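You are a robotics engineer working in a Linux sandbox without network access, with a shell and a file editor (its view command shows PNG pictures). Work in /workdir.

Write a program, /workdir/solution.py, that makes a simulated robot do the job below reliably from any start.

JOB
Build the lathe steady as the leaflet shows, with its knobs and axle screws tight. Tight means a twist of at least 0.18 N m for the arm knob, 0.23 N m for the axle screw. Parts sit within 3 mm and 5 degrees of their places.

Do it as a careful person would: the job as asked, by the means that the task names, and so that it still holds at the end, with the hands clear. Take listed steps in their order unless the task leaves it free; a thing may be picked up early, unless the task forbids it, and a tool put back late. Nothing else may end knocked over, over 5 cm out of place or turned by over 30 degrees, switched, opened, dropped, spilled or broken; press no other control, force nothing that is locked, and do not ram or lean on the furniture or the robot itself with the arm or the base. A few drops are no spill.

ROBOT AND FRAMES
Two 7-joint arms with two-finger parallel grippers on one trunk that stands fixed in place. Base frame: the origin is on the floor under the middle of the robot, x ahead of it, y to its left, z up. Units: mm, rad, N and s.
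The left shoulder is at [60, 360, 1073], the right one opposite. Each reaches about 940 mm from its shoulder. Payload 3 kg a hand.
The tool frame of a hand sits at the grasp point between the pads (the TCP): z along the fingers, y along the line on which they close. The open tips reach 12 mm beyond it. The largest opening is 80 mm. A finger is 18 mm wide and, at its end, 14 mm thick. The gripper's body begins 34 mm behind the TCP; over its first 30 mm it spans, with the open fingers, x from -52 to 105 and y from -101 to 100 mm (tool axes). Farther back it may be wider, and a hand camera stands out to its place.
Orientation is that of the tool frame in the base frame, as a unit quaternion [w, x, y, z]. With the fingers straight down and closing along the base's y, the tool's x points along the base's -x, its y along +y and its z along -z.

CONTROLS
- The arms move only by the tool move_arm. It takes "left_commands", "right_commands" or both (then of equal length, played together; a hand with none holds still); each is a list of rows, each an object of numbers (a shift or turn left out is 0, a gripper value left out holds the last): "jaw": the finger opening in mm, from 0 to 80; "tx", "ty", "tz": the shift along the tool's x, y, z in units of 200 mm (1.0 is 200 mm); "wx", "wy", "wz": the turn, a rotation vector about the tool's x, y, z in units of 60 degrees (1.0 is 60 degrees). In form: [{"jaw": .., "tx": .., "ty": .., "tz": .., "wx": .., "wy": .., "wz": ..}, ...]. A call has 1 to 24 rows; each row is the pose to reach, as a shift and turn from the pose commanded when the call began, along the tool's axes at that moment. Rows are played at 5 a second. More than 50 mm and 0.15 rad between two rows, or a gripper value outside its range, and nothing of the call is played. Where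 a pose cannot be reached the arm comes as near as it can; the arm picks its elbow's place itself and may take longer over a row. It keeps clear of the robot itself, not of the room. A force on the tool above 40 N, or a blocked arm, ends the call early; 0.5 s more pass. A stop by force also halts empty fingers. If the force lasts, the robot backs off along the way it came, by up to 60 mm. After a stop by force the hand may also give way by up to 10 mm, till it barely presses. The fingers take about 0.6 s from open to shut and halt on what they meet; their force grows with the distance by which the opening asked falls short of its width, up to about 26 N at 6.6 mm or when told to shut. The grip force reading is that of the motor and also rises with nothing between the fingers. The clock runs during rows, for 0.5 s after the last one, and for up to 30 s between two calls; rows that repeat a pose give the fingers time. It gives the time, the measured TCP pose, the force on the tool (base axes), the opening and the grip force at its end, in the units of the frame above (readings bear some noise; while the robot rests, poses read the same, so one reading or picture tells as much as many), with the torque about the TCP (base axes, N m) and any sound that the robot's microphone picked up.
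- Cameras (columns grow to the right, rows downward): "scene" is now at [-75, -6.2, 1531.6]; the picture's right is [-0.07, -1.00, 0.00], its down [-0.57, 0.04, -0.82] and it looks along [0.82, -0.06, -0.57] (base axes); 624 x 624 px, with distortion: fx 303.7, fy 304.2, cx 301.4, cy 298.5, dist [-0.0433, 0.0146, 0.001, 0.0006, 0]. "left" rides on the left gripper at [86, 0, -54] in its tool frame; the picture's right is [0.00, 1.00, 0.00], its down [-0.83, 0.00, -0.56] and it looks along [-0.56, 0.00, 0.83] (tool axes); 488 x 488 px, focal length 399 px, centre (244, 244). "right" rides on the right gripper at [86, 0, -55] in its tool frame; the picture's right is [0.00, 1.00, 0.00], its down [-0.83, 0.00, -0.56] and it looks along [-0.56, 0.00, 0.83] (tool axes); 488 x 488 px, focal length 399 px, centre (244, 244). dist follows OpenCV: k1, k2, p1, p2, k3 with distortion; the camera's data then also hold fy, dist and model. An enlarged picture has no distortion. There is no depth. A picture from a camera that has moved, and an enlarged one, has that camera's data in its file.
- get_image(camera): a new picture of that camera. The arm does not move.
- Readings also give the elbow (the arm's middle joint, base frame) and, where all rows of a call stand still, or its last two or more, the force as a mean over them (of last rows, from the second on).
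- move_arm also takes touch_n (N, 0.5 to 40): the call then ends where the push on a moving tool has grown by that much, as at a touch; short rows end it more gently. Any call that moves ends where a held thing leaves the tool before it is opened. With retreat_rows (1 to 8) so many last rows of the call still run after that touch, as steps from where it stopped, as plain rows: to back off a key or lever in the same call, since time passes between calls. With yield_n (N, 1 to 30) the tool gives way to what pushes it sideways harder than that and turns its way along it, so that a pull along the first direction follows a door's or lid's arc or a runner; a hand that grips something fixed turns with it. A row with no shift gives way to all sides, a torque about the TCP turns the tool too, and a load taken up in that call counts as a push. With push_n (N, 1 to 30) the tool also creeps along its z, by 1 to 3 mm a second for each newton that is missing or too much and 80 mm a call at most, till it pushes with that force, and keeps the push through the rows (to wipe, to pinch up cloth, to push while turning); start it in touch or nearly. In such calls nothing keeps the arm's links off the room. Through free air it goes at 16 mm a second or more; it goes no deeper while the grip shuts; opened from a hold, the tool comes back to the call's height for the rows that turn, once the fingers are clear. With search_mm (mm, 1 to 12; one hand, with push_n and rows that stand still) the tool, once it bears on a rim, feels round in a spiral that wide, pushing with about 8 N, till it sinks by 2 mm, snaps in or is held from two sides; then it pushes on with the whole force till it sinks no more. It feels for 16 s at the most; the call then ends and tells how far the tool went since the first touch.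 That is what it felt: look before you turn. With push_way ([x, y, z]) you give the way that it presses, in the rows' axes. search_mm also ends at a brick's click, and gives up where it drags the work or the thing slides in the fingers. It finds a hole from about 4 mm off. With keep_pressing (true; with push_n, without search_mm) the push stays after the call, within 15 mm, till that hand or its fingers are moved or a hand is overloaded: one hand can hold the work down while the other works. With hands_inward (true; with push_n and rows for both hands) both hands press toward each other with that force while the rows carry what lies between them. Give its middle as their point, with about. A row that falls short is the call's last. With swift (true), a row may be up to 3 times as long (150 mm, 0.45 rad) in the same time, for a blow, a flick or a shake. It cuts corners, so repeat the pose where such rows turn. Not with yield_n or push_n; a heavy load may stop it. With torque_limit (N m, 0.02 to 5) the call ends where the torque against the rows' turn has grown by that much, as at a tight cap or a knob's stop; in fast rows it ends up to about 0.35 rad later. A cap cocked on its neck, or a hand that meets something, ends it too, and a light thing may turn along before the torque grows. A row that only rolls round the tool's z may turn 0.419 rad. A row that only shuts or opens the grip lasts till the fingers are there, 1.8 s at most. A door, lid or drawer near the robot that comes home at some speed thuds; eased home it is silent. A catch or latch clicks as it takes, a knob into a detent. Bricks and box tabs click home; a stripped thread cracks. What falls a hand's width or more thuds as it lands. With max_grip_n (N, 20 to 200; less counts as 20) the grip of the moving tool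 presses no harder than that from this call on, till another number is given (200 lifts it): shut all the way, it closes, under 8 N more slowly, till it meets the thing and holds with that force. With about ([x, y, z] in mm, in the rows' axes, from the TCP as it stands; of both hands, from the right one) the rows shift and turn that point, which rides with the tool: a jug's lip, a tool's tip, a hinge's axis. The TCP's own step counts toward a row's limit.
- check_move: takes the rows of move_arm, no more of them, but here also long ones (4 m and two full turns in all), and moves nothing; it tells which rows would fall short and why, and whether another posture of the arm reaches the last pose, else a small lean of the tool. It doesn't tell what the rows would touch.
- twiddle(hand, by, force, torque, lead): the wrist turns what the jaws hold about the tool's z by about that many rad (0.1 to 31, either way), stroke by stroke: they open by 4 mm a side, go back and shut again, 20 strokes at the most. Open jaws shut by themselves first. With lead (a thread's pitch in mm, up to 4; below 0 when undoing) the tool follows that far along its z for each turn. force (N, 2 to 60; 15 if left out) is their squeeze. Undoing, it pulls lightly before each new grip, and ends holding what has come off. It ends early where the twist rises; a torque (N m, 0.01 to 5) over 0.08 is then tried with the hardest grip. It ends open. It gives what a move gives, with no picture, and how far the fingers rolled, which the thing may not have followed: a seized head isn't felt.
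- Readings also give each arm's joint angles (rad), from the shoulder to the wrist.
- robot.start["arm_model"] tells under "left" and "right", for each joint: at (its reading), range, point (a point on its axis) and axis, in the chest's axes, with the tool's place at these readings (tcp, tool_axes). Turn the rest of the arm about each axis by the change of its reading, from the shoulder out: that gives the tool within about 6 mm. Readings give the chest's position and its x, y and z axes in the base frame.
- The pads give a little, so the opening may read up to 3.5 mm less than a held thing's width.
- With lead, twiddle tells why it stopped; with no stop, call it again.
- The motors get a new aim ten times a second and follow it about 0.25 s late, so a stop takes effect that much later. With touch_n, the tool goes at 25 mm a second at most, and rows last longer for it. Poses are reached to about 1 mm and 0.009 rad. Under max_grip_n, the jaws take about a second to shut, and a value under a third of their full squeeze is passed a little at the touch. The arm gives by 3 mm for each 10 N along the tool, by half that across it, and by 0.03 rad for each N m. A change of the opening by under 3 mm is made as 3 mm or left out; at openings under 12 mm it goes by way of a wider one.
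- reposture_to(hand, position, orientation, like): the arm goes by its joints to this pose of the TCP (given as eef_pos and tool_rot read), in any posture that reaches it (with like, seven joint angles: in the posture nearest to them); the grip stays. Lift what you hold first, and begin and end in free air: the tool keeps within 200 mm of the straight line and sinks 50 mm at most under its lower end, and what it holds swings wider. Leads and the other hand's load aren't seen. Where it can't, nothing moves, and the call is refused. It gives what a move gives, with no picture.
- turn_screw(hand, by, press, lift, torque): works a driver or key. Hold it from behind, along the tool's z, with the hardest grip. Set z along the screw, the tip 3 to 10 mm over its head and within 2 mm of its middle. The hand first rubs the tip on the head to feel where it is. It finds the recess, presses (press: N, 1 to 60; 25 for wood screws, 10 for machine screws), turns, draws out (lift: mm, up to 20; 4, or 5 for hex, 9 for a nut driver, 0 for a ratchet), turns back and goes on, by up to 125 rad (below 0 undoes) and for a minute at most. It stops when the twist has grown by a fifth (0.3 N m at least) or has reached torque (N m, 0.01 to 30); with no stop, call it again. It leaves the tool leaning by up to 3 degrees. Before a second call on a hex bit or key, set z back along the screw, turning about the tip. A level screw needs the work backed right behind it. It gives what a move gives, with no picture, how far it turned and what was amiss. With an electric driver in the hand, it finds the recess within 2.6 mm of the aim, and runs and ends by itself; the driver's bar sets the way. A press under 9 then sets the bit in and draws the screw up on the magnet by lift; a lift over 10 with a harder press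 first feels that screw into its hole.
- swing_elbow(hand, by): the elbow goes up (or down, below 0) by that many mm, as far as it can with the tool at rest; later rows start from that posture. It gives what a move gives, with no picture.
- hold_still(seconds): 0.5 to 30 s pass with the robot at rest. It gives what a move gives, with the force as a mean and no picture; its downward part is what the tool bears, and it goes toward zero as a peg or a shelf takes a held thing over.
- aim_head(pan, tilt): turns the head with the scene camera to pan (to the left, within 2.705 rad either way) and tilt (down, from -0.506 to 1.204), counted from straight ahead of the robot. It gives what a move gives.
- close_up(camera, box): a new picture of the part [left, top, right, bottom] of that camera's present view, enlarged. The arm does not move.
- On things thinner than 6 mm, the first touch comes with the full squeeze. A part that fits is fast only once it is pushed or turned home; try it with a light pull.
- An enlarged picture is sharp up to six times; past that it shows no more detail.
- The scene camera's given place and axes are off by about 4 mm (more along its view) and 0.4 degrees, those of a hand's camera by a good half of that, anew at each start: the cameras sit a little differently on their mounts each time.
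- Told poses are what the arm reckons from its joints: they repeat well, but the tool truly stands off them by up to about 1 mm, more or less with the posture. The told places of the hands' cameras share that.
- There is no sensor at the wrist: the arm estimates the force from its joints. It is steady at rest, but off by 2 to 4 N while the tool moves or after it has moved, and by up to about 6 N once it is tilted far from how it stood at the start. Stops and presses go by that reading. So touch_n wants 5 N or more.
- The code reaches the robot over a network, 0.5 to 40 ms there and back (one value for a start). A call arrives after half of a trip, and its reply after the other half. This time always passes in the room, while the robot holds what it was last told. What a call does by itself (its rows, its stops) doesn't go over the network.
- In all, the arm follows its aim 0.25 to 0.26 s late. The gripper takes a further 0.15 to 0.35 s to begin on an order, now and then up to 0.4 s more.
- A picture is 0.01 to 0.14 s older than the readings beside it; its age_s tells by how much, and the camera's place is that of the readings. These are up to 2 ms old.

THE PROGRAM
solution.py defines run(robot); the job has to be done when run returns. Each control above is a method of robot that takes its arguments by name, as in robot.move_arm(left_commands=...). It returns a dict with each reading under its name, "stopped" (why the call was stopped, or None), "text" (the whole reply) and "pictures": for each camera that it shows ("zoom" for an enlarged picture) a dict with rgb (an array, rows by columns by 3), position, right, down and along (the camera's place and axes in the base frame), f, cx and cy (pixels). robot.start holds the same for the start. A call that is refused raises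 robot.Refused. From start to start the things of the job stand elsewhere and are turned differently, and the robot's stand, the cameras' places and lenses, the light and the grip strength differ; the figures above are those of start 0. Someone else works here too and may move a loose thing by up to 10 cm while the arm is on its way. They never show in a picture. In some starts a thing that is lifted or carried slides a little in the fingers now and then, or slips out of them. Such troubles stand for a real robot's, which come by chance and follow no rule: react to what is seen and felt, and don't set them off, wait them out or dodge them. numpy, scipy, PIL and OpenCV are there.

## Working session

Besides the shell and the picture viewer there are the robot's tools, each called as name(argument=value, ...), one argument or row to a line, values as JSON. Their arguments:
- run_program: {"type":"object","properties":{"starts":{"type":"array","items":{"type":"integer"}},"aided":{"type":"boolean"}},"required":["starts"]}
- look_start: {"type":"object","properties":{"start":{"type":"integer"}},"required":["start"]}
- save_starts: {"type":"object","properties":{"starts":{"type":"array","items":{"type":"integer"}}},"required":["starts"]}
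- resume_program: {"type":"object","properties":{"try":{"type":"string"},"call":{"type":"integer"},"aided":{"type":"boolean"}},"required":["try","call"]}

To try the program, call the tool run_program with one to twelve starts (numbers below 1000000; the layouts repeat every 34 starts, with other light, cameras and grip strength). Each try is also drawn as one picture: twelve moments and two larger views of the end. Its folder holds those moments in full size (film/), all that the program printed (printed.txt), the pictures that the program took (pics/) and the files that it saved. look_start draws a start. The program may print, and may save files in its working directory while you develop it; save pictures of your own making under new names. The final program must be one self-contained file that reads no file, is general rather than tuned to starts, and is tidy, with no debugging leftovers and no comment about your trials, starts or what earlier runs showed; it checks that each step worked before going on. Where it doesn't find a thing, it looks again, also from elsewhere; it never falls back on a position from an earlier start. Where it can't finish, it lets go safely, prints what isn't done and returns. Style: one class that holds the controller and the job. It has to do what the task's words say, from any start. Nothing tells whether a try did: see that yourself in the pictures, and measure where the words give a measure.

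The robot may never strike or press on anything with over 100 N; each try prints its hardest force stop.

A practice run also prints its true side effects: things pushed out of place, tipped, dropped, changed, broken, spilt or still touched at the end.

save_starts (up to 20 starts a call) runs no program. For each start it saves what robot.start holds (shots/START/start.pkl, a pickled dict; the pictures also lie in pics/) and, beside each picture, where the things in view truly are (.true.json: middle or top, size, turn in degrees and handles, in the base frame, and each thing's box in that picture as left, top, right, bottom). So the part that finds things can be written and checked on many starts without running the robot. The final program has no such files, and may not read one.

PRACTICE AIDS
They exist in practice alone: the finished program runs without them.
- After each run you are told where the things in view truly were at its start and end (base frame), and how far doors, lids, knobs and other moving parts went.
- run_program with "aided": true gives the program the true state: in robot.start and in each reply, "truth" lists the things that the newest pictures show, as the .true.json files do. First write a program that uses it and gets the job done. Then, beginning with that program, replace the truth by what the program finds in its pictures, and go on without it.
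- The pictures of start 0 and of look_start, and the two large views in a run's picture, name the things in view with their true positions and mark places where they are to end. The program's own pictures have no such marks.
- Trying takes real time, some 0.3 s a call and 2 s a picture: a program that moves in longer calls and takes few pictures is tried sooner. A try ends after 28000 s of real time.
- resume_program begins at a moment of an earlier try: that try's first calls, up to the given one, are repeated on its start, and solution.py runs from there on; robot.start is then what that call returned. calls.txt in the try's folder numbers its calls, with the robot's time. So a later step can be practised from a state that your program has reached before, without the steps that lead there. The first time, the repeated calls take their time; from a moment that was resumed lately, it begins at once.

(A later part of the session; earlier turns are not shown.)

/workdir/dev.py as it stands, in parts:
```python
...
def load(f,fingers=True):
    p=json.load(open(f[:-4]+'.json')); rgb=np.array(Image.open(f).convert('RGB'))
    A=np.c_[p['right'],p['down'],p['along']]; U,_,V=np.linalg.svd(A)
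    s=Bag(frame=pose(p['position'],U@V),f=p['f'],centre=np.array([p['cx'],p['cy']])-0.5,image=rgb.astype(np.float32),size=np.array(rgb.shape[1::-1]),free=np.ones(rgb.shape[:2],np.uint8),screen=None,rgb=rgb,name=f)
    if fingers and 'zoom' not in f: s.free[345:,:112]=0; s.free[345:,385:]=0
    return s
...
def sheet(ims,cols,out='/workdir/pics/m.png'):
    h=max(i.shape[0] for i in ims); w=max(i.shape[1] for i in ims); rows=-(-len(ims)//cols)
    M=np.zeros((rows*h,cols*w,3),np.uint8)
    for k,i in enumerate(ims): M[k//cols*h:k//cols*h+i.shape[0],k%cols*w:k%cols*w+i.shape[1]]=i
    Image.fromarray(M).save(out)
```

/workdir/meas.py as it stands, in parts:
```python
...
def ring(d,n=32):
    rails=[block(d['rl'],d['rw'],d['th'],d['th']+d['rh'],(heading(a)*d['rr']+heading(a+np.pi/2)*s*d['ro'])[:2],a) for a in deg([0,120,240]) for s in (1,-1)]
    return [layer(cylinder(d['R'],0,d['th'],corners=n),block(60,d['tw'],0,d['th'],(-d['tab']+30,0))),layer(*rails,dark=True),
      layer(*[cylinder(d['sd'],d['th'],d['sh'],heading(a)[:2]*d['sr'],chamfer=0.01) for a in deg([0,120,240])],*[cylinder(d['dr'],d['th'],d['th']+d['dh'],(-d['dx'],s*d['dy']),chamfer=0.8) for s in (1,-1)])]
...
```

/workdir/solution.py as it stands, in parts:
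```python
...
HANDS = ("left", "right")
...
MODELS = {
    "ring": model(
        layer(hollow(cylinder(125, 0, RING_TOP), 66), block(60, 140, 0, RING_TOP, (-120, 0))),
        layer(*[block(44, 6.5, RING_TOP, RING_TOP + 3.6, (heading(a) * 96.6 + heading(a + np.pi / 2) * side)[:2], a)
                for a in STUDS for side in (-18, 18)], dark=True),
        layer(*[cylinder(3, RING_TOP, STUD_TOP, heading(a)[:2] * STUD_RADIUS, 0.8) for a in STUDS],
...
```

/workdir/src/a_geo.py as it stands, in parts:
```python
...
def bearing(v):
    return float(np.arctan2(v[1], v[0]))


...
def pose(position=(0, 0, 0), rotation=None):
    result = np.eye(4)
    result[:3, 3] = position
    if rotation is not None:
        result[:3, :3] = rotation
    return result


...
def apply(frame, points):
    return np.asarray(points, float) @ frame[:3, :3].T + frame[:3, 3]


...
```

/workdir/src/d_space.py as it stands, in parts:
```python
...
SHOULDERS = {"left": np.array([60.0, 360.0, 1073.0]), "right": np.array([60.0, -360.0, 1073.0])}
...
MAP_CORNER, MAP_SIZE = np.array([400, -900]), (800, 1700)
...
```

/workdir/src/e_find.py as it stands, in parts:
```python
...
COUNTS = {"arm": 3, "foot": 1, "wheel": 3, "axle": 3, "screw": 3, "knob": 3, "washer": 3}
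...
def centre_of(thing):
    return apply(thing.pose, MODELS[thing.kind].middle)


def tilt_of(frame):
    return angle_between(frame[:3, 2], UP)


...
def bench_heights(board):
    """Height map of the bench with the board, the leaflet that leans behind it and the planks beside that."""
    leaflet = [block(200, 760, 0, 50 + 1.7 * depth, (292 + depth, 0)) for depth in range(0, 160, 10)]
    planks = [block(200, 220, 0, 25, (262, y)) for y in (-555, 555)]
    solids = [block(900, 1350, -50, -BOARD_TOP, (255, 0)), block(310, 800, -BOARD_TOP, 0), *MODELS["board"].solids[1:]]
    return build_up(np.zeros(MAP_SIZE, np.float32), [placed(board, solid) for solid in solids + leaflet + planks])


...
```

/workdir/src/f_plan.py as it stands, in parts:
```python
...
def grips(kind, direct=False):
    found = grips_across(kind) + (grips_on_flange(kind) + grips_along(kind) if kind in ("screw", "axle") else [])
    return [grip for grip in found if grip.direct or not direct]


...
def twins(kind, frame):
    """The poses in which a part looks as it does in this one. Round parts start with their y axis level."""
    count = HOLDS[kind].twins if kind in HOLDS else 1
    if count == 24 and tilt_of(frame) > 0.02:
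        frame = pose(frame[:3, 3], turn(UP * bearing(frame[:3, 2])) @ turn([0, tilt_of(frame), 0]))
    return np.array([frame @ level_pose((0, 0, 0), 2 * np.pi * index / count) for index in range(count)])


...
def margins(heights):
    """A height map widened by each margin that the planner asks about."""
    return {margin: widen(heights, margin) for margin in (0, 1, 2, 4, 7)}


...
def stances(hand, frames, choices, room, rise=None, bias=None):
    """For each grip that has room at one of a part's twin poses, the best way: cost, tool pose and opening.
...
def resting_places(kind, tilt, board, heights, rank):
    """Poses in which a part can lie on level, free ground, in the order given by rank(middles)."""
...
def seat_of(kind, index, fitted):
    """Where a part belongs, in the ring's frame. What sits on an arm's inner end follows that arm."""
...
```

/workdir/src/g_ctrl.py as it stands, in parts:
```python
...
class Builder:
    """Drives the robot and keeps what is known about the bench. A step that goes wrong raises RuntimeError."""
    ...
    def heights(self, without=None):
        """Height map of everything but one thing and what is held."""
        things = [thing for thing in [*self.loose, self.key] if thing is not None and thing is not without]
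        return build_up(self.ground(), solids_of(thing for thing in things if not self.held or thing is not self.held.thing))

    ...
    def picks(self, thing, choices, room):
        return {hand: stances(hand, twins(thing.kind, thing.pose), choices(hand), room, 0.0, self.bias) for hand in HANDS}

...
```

```bash
cd /workdir; cat > dbg.py <<'E'
exec(open('/workdir/dev.py').read())
import pickle,time
np.set_printoptions(precision=2,suppress=True,linewidth=220)
def state(d,k=-1):
    b=Builder.__new__(Builder); fs=sorted(glob.glob(d+'/state*.pkl')); fs=fs[:k+1 or None]
    for f in fs:
        s=pickle.load(open(f,'rb')); B=s.pop('bench'); vars(b).update(s)
        if B is not None: b.bench=B.astype(np.float32)
    b.bench=np.maximum(bench_heights(b.board),np.where(b.bench>bench_heights(b.board)+2,b.bench,0))
    return b
def top(b,c,r=90,k=2):
    H=b.heights(); x,y=(c[:2]-MAP_CORNER).astype(int); P=H[x-r:x+r,y-r:y+r][::-1,::-1]
    return cv2.resize(cv2.applyColorMap(np.clip((P-735)*5,0,255).astype(np.uint8),cv2.COLORMAP_TURBO)[...,::-1],None,fx=k,fy=k,interpolation=0)
def why(b,kind):
    ims=[]
    for t in [t for t in b.loose if t.kind==kind]:
        room=margins(b.heights(t)); P=b.picks(t,lambda h:grips(kind),room)
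        print(kind,centre_of(t),'tilt %.0f>%.0f'%(np.degrees(tilt_of(t.pose)),np.degrees(bearing(t.pose[:3,2]))),{h:sorted({p.grip.family for p in v.values()}) for h,v in P.items()})
        ims.append(top(b,centre_of(t)))
    room=margins(b.heights())
    for i in range(COUNTS[kind]):
        if (kind,i) not in b.fitted:
            F=b.ring@seat_of(kind,i,b.fitted); print('  seat',i,F[:3,3],{h:len(stances(h,twins(kind,F),grips(kind,True),room)) for h in HANDS})
    return ims
E
cat > t6.py <<'E'
exec(open('/workdir/dbg.py').read())
ims=[]
for n,k in ((12,'screw'),(13,'knob'),(14,'arm'),(15,'arm'),(16,'screw'),(4,'wheel')):
    print('--',n); b=state(f'/tmp/mock{n}'); ims+=why(b,k)
sheet(ims,3)
E
python3 t6.py; grep -E "<plan|!!|MOCK rest" /tmp/mock11/log.txt | cut -c1-280 | tail -22
```

```text
-- 12
screw [ 788.22 -462.06  746.25] tilt 80>-153 {'left': [], 'right': []}
  seat 2 [672.86 -50.72 767.26] {'left': 24, 'right': 25}
-- 13
knob [862.71 381.04 753.91] tilt 90>92 {'left': [], 'right': []}
  seat 0 [ 762.72 -145.42  787.66] {'left': 0, 'right': 4}
-- 14
arm [625.89 357.04 755.08] tilt 8>91 {'left': [(-27, 0), (-27, 180), (-18, 0), (-9, 0), (0, 0), (0, 180), (9, 180), (18, 180), (27, 180)], 'right': []}
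  seat 0 [ 754.92 -129.85  767.15] {'left': 0, 'right': 12}
-- 15
arm [601.38 366.87 754.01] tilt 7>93 {'left': [(-27, 0), (-27, 180), (-18, 0), (-18, 180), (-9, 0), (-9, 180), (0, 0), (0, 180), (9, 180), (18, 180), (27, 180)], 'right': []}
  seat 0 [ 754.27 -130.15  766.99] {'left': 0, 'right': 12}
-- 16
screw [ 855.29 -457.33  751.48] tilt 95>-103 {'left': [], 'right': []}
  seat 2 [672.79 -50.48 768.04] {'left': 21, 'right': 30}
-- 4
wheel [ 816.3  -420.36  757.9 ] tilt 0>-4 {'left': [], 'right': []}
  seat 2 [ 673.17 -171.84  784.24] {'left': 0, 'right': 3}
 504  787.0  <plan PLAN idx 2 cost 2.9 | axle [ 724.4 -529.9  740.6] tilt0.0>67 yaw75.0 m0.99 | pick right [ 724.4 -529.9  767.6] yaw15 lean0>-112 g(0, 0)[ 0.  0. 27.] open28 | put right [ 673.1 -120.5  800.6] yaw41 lean0>-37 g(0, 0)[ 0.  0. 27.] open28 
 520  806.6  <plan PLAN idx 0 cost 4.1 | wheel [ 659.4 -541.2  740.2] tilt0.0>156 yaw2.6 m0.99 | pick right [ 659.4 -541.2  757.2] yaw47 lean0>-23 g(0, 0)[ 0.  0. 17.] open54 | put right [ 733.7 -160.4  801.5] yaw56 lean0>-38 g(0, 0)[ 0.  0. 17.] open54 
 536  828.2  <plan PLAN idx 1 cost 4.6 | wheel [ 653.  -336.   749.2] tilt0.0>140 yaw-4.9 m0.99 | pick right [ 653.  -336.   766.2] yaw40 lean0>-39 g(0, 0)[ 0.  0. 17.] open54 | put right [737.9 -87.9 801.5] yaw41 lean0>-37 g(0, 0)[ 0.  0. 17.] open54 
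 552  848.0   <plan_clearing PLAN idx None cost 12.9 | screw [ 710.8 -427.4  752.4] tilt80.0>-7 yaw-58.3 m0.98 | pick right [ 731.8 -426.2  764. ] yaw82 lean0>-7 g(100, 1)[-4.  -7.9 22.4] open50 | put right [ 670.2 -580.   756.8] yaw-2 lean14>178 g(100, 1)[-4.  -7.9 22.4] open58 
 552  848.0  <plan PLAN idx None cost 12.9 | screw [ 710.8 -427.4  752.4] tilt80.0>-7 yaw-58.3 m0.98 | pick right [ 731.8 -426.2  764. ] yaw82 lean0>-7 g(100, 1)[-4.  -7.9 22.4] open50 | put right [ 670.2 -580.   756.8] yaw-2 lean14>178 g(100, 1)[-4.  -7.9 22.4] open58 
 554  850.5   !! pick RuntimeError('the screw is not where it was')
 580  886.5  <plan PLAN idx None cost 14.9 | wheel [ 620.3 -422.   749.2] tilt0.0>178 yaw1.6 m0.98 | pick right [ 614.3 -422.1  766.2] yaw1 lean0>-1 g(0, 0)[-6.  0. 17.] open43 | put right [ 689.7 -332.8  769.2] yaw29 lean0>53 g(0, 0)[-6.  0. 17.] open54 
 593  905.6   MOCK rest wheel fall 3.2 tilt 0.1
 595  908.6  <plan PLAN idx 2 cost 3.6 | wheel [ 695.  -329.9  749.2] tilt0.0>50 yaw30.0 m0.98 | pick right [ 695.  -329.9  766.2] yaw29 lean0>-129 g(0, 0)[ 0.  0. 17.] open54 | put right [ 672.9 -120.6  801.6] yaw41 lean0>-40 g(0, 0)[ 0.  0. 17.] open54 
 611  927.6  <plan PLAN idx 0 cost 6.5 | screw [ 809.6 -499.4  743.2] tilt80.0>-98 yaw-29.2 m1.00 | pick right [ 806.2 -522.2  755.9] yaw81 lean17>81 g(-63, 0)[ 8.5  0.  24.8] open21 | put right [ 726.1 -164.2  819.4] yaw-153 lean63>26 g(-63, 0)[ 8.5  0.  24.8] open21 
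 630  955.1  <plan PLAN idx None cost 22.8 | screw [ 675.9 -435.2  752.3] tilt80.0>174 yaw-125.2 m0.80 | pick right [ 655.7 -429.2  763.9] yaw-95 lean0>174 g(100, 1)[ 4.  -7.9 22.4] open47 | put right [ 663.9 -331.3  767.8] yaw57 lean14>-121 g(100, 1)[ 4.  -7.9 22.4] open58 
 642  976.1   MOCK rest screw fall 3.3 tilt 79.8
 644  979.1  <plan PLAN idx 1 cost 5.2 | screw [ 647.  -319.4  752.3] tilt80.0>-30 yaw-122.7 m0.80 | pick right [ 666.1 -330.4  764.8] yaw149 lean17>149 g(-63, 0)[ 8.5  0.  23.8] open21 | put right [729.8 -85.3 818.4] yaw161 lean63>-18 g(-63, 0)[ 8.5  0.  23.8] open21 
 660 1001.3  <plan PLAN idx None cost 20.7 | screw [ 710.8 -427.4  752.4] tilt80.0>-7 yaw8.6 m0.98 | pick right [ 731.8 -426.2  762.6] yaw-97 lean0>-7 g(-100, 1)[ 4.   6.4 22.1] open50 | put right [ 694.8 -327.6  766.4] yaw-87 lean14>91 g(-100, 1)[ 4.   6.4 22.1] open58 
 673 1023.0   MOCK rest screw fall 3.3 tilt 79.8
 675 1026.0  <plan PLAN idx 2 cost 7.3 | screw [ 674.3 -329.8  752.3] tilt80.0>0 yaw92.7 m0.98 | pick right [ 695.7 -329.8  766. ] yaw-179 lean17>-179 g(-63, 0)[ 9.8  0.  23.5] open21 | put right [ 672.4 -130.3  818.4] yaw-93 lean62>86 g(-63, 0)[ 9.8  0.  23.5] open21 
 772 1631.3  !! slide_ring RuntimeError('the ring cannot be gripped')
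 787 1654.4  !! slide_ring RuntimeError('the ring cannot be gripped')
 803 1680.4  !! slide_ring RuntimeError('the ring cannot be gripped')
 819 1706.4  !! slide_ring RuntimeError('the ring cannot be gripped')
 835 1732.4  !! slide_ring RuntimeError('the ring cannot be gripped')
 851 1758.4  !! slide_ring RuntimeError('the ring cannot be gripped')
```

View /workdir/pics/m.png

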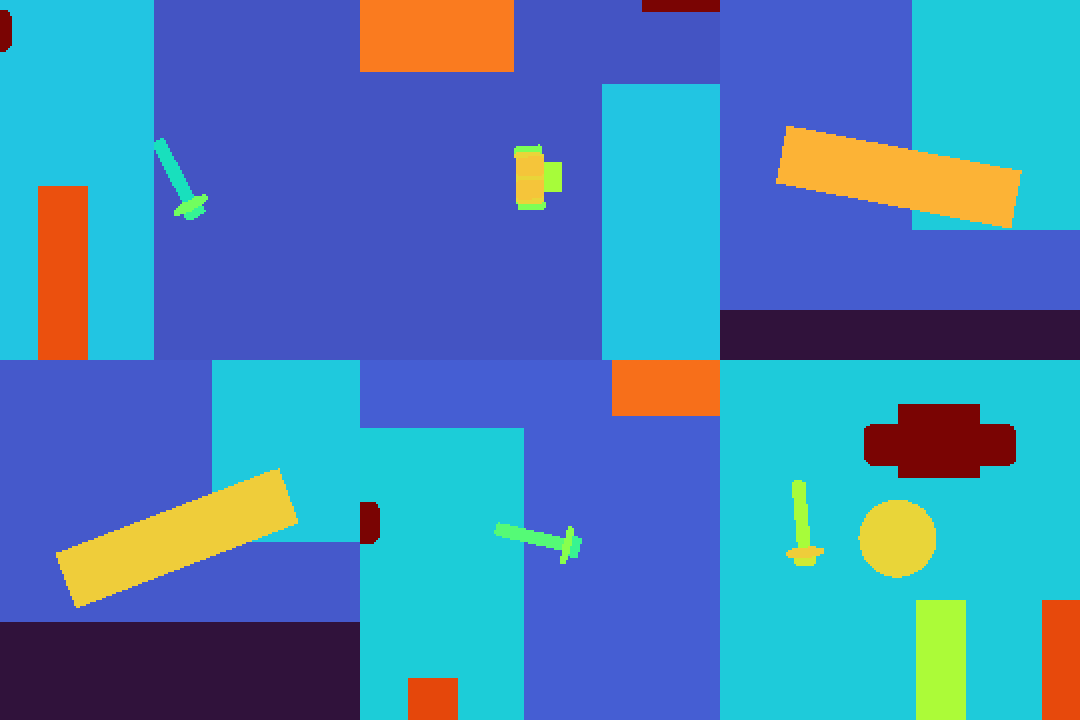

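```bash
cd /workdir; cat > t6.py <<'E'
exec(open('/workdir/dbg.py').read())
b=state('/tmp/mock14'); t=[t for t in b.loose if t.kind=='arm'][0]
H=b.heights(t); R=resting_places('arm',0,b.board,H,lambda m:np.where(np.hypot(*(m-SHOULDERS['right'])[:,:2].T)<800,0,np.inf))
print(len(R),[(apply(r,MODELS['arm'].middle)[:2].round().tolist(),round(np.degrees(bearing(r[:3,0])))) for r in R if r[1,3]>-100][:60])
im=[cv2.applyColorMap(np.clip((H[130:560,380:1400][::-1,::-1]-735)*5,0,255).astype(np.uint8),cv2.COLORMAP_TURBO)[...,::-1]]
b=state('/tmp/mock4'); why(b,'screw')
H=b.heights(); im+=[cv2.applyColorMap(np.clip((H[130:560,200:1220][::-1,::-1]-735)*5,0,255).astype(np.uint8),cv2.COLORMAP_TURBO)[...,::-1]]
sheet(im,1)
E
python3 t6.py;  grep -E "<plan|!!|MOCK rest" /tmp/mock4/log.txt | cut -c1-280 | tail -14 | head -9
```

```text
202 [([577.0, 195.0], -90), ([577.0, 220.0], -90), ([577.0, 245.0], -90), ([577.0, 195.0], 90), ([577.0, 220.0], 90), ([577.0, 245.0], 90)]
screw [ 767.06 -568.36  746.61] tilt 80>161 {'left': [], 'right': [(-100, 1), (100, 1)]}
screw [ 824.01 -372.51  755.72] tilt 80>-175 {'left': [], 'right': [(-81, 2), (-72, 0), (-72, 2), (-63, 0), (63, 0), (72, 0), (72, 2), (81, 2), (100, 1)]}
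screw [ 627.42 -396.72  755.69] tilt 80>-177 {'left': [], 'right': [(-117, 0), (-117, 2), (-108, 0), (-108, 2), (-100, 1), (-99, 0), (-99, 2), (-90, 0), (-90, 2), (-81, 0), (-81, 2), (81, 0), (81, 2), (90, 0), (90, 2), (99, 0), (99, 2), (100, 1), (108, 0), (108, 2)]}
  seat 0 [ 729.61 -217.66  767.74] {'left': 9, 'right': 51}
  seat 1 [ 741.08 -145.91  767.74] {'left': 37, 'right': 40}
  seat 2 [ 673.17 -171.84  767.74] {'left': 40, 'right': 50}
 474  767.6  <plan PLAN idx None cost 12.1 | axle [ 678.6 -558.   750.9] tilt99.0>-79 yaw79.7 m0.99 | pick right [ 683.3 -584.3  756.6] yaw-79 lean35>100 g(63, 0)[-9.8  0.  25.5] open28 | put right [ 605.  -635.   766.6] yaw29 lean62>29 g(63, 0)[-9.8  0.  25.5] open28 
 488  790.0   MOCK rest axle fall 0.9 tilt 0.2
 490  793.0  <plan PLAN idx 2 cost 4.1 | axle [ 613.5 -630.1  740.3] tilt0.0>-24 yaw30.0 m0.99 | pick right [ 613.5 -630.1  767.3] yaw0 lean0>155 g(0, 0)[ 0.  0. 27.] open28 | put right [ 673.1 -171.8  800.2] yaw35 lean0>-76 g(0, 0)[ 0.  0. 27.] open28 
 508  815.2  <plan PLAN idx 0 cost 3.2 | wheel [ 722.4 -383.3  748.9] tilt0.0>11 yaw-6.6 m0.99 | pick right [ 722.4 -383.3  765.9] yaw23 lean0>-168 g(0, 0)[ 0.  0. 17.] open54 | put right [ 729.5 -217.7  801.2] yaw50 lean0>-73 g(0, 0)[ 0.  0. 17.] open54 
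 525  835.5  <plan PLAN idx 1 cost 4.7 | wheel [ 648.5 -472.8  748.9] tilt0.0>168 yaw-4.0 m0.99 | pick right [ 648.5 -472.8  765.9] yaw86 lean0>-11 g(0, 0)[ 0.  0. 17.] open54 | put right [ 741.  -146.   801.2] yaw35 lean0>-72 g(0, 0)[ 0.  0. 17.] open54 
 541  856.1   <plan_clearing PLAN idx None cost 4.9 | screw [ 844.6 -370.6  752.1] tilt80.0>-174 yaw-139.2 m1.00 | pick right [ 821.2 -372.8  764.5] yaw5 lean7>5 g(-72, 0)[ 8.1  0.  25.3] open17 | put right [ 667.9 -355.2  767.5] yaw180 lean8>-179 g(-72, 0)[ 8.1  0.  25.3] open21
 541  856.1  <plan PLAN idx None cost 4.9 | screw [ 844.6 -370.6  752.1] tilt80.0>-174 yaw-139.2 m1.00 | pick right [ 821.2 -372.8  764.5] yaw5 lean7>5 g(-72, 0)[ 8.1  0.  25.3] open17 | put right [ 667.9 -355.2  767.5] yaw180 lean8>-179 g(-72, 0)[ 8.1  0.  25.3] open21 
 557  878.9   MOCK rest screw fall 3.1 tilt 80.1
 559  881.9   !! plan RuntimeError('no wheel can be taken as it lies')
```

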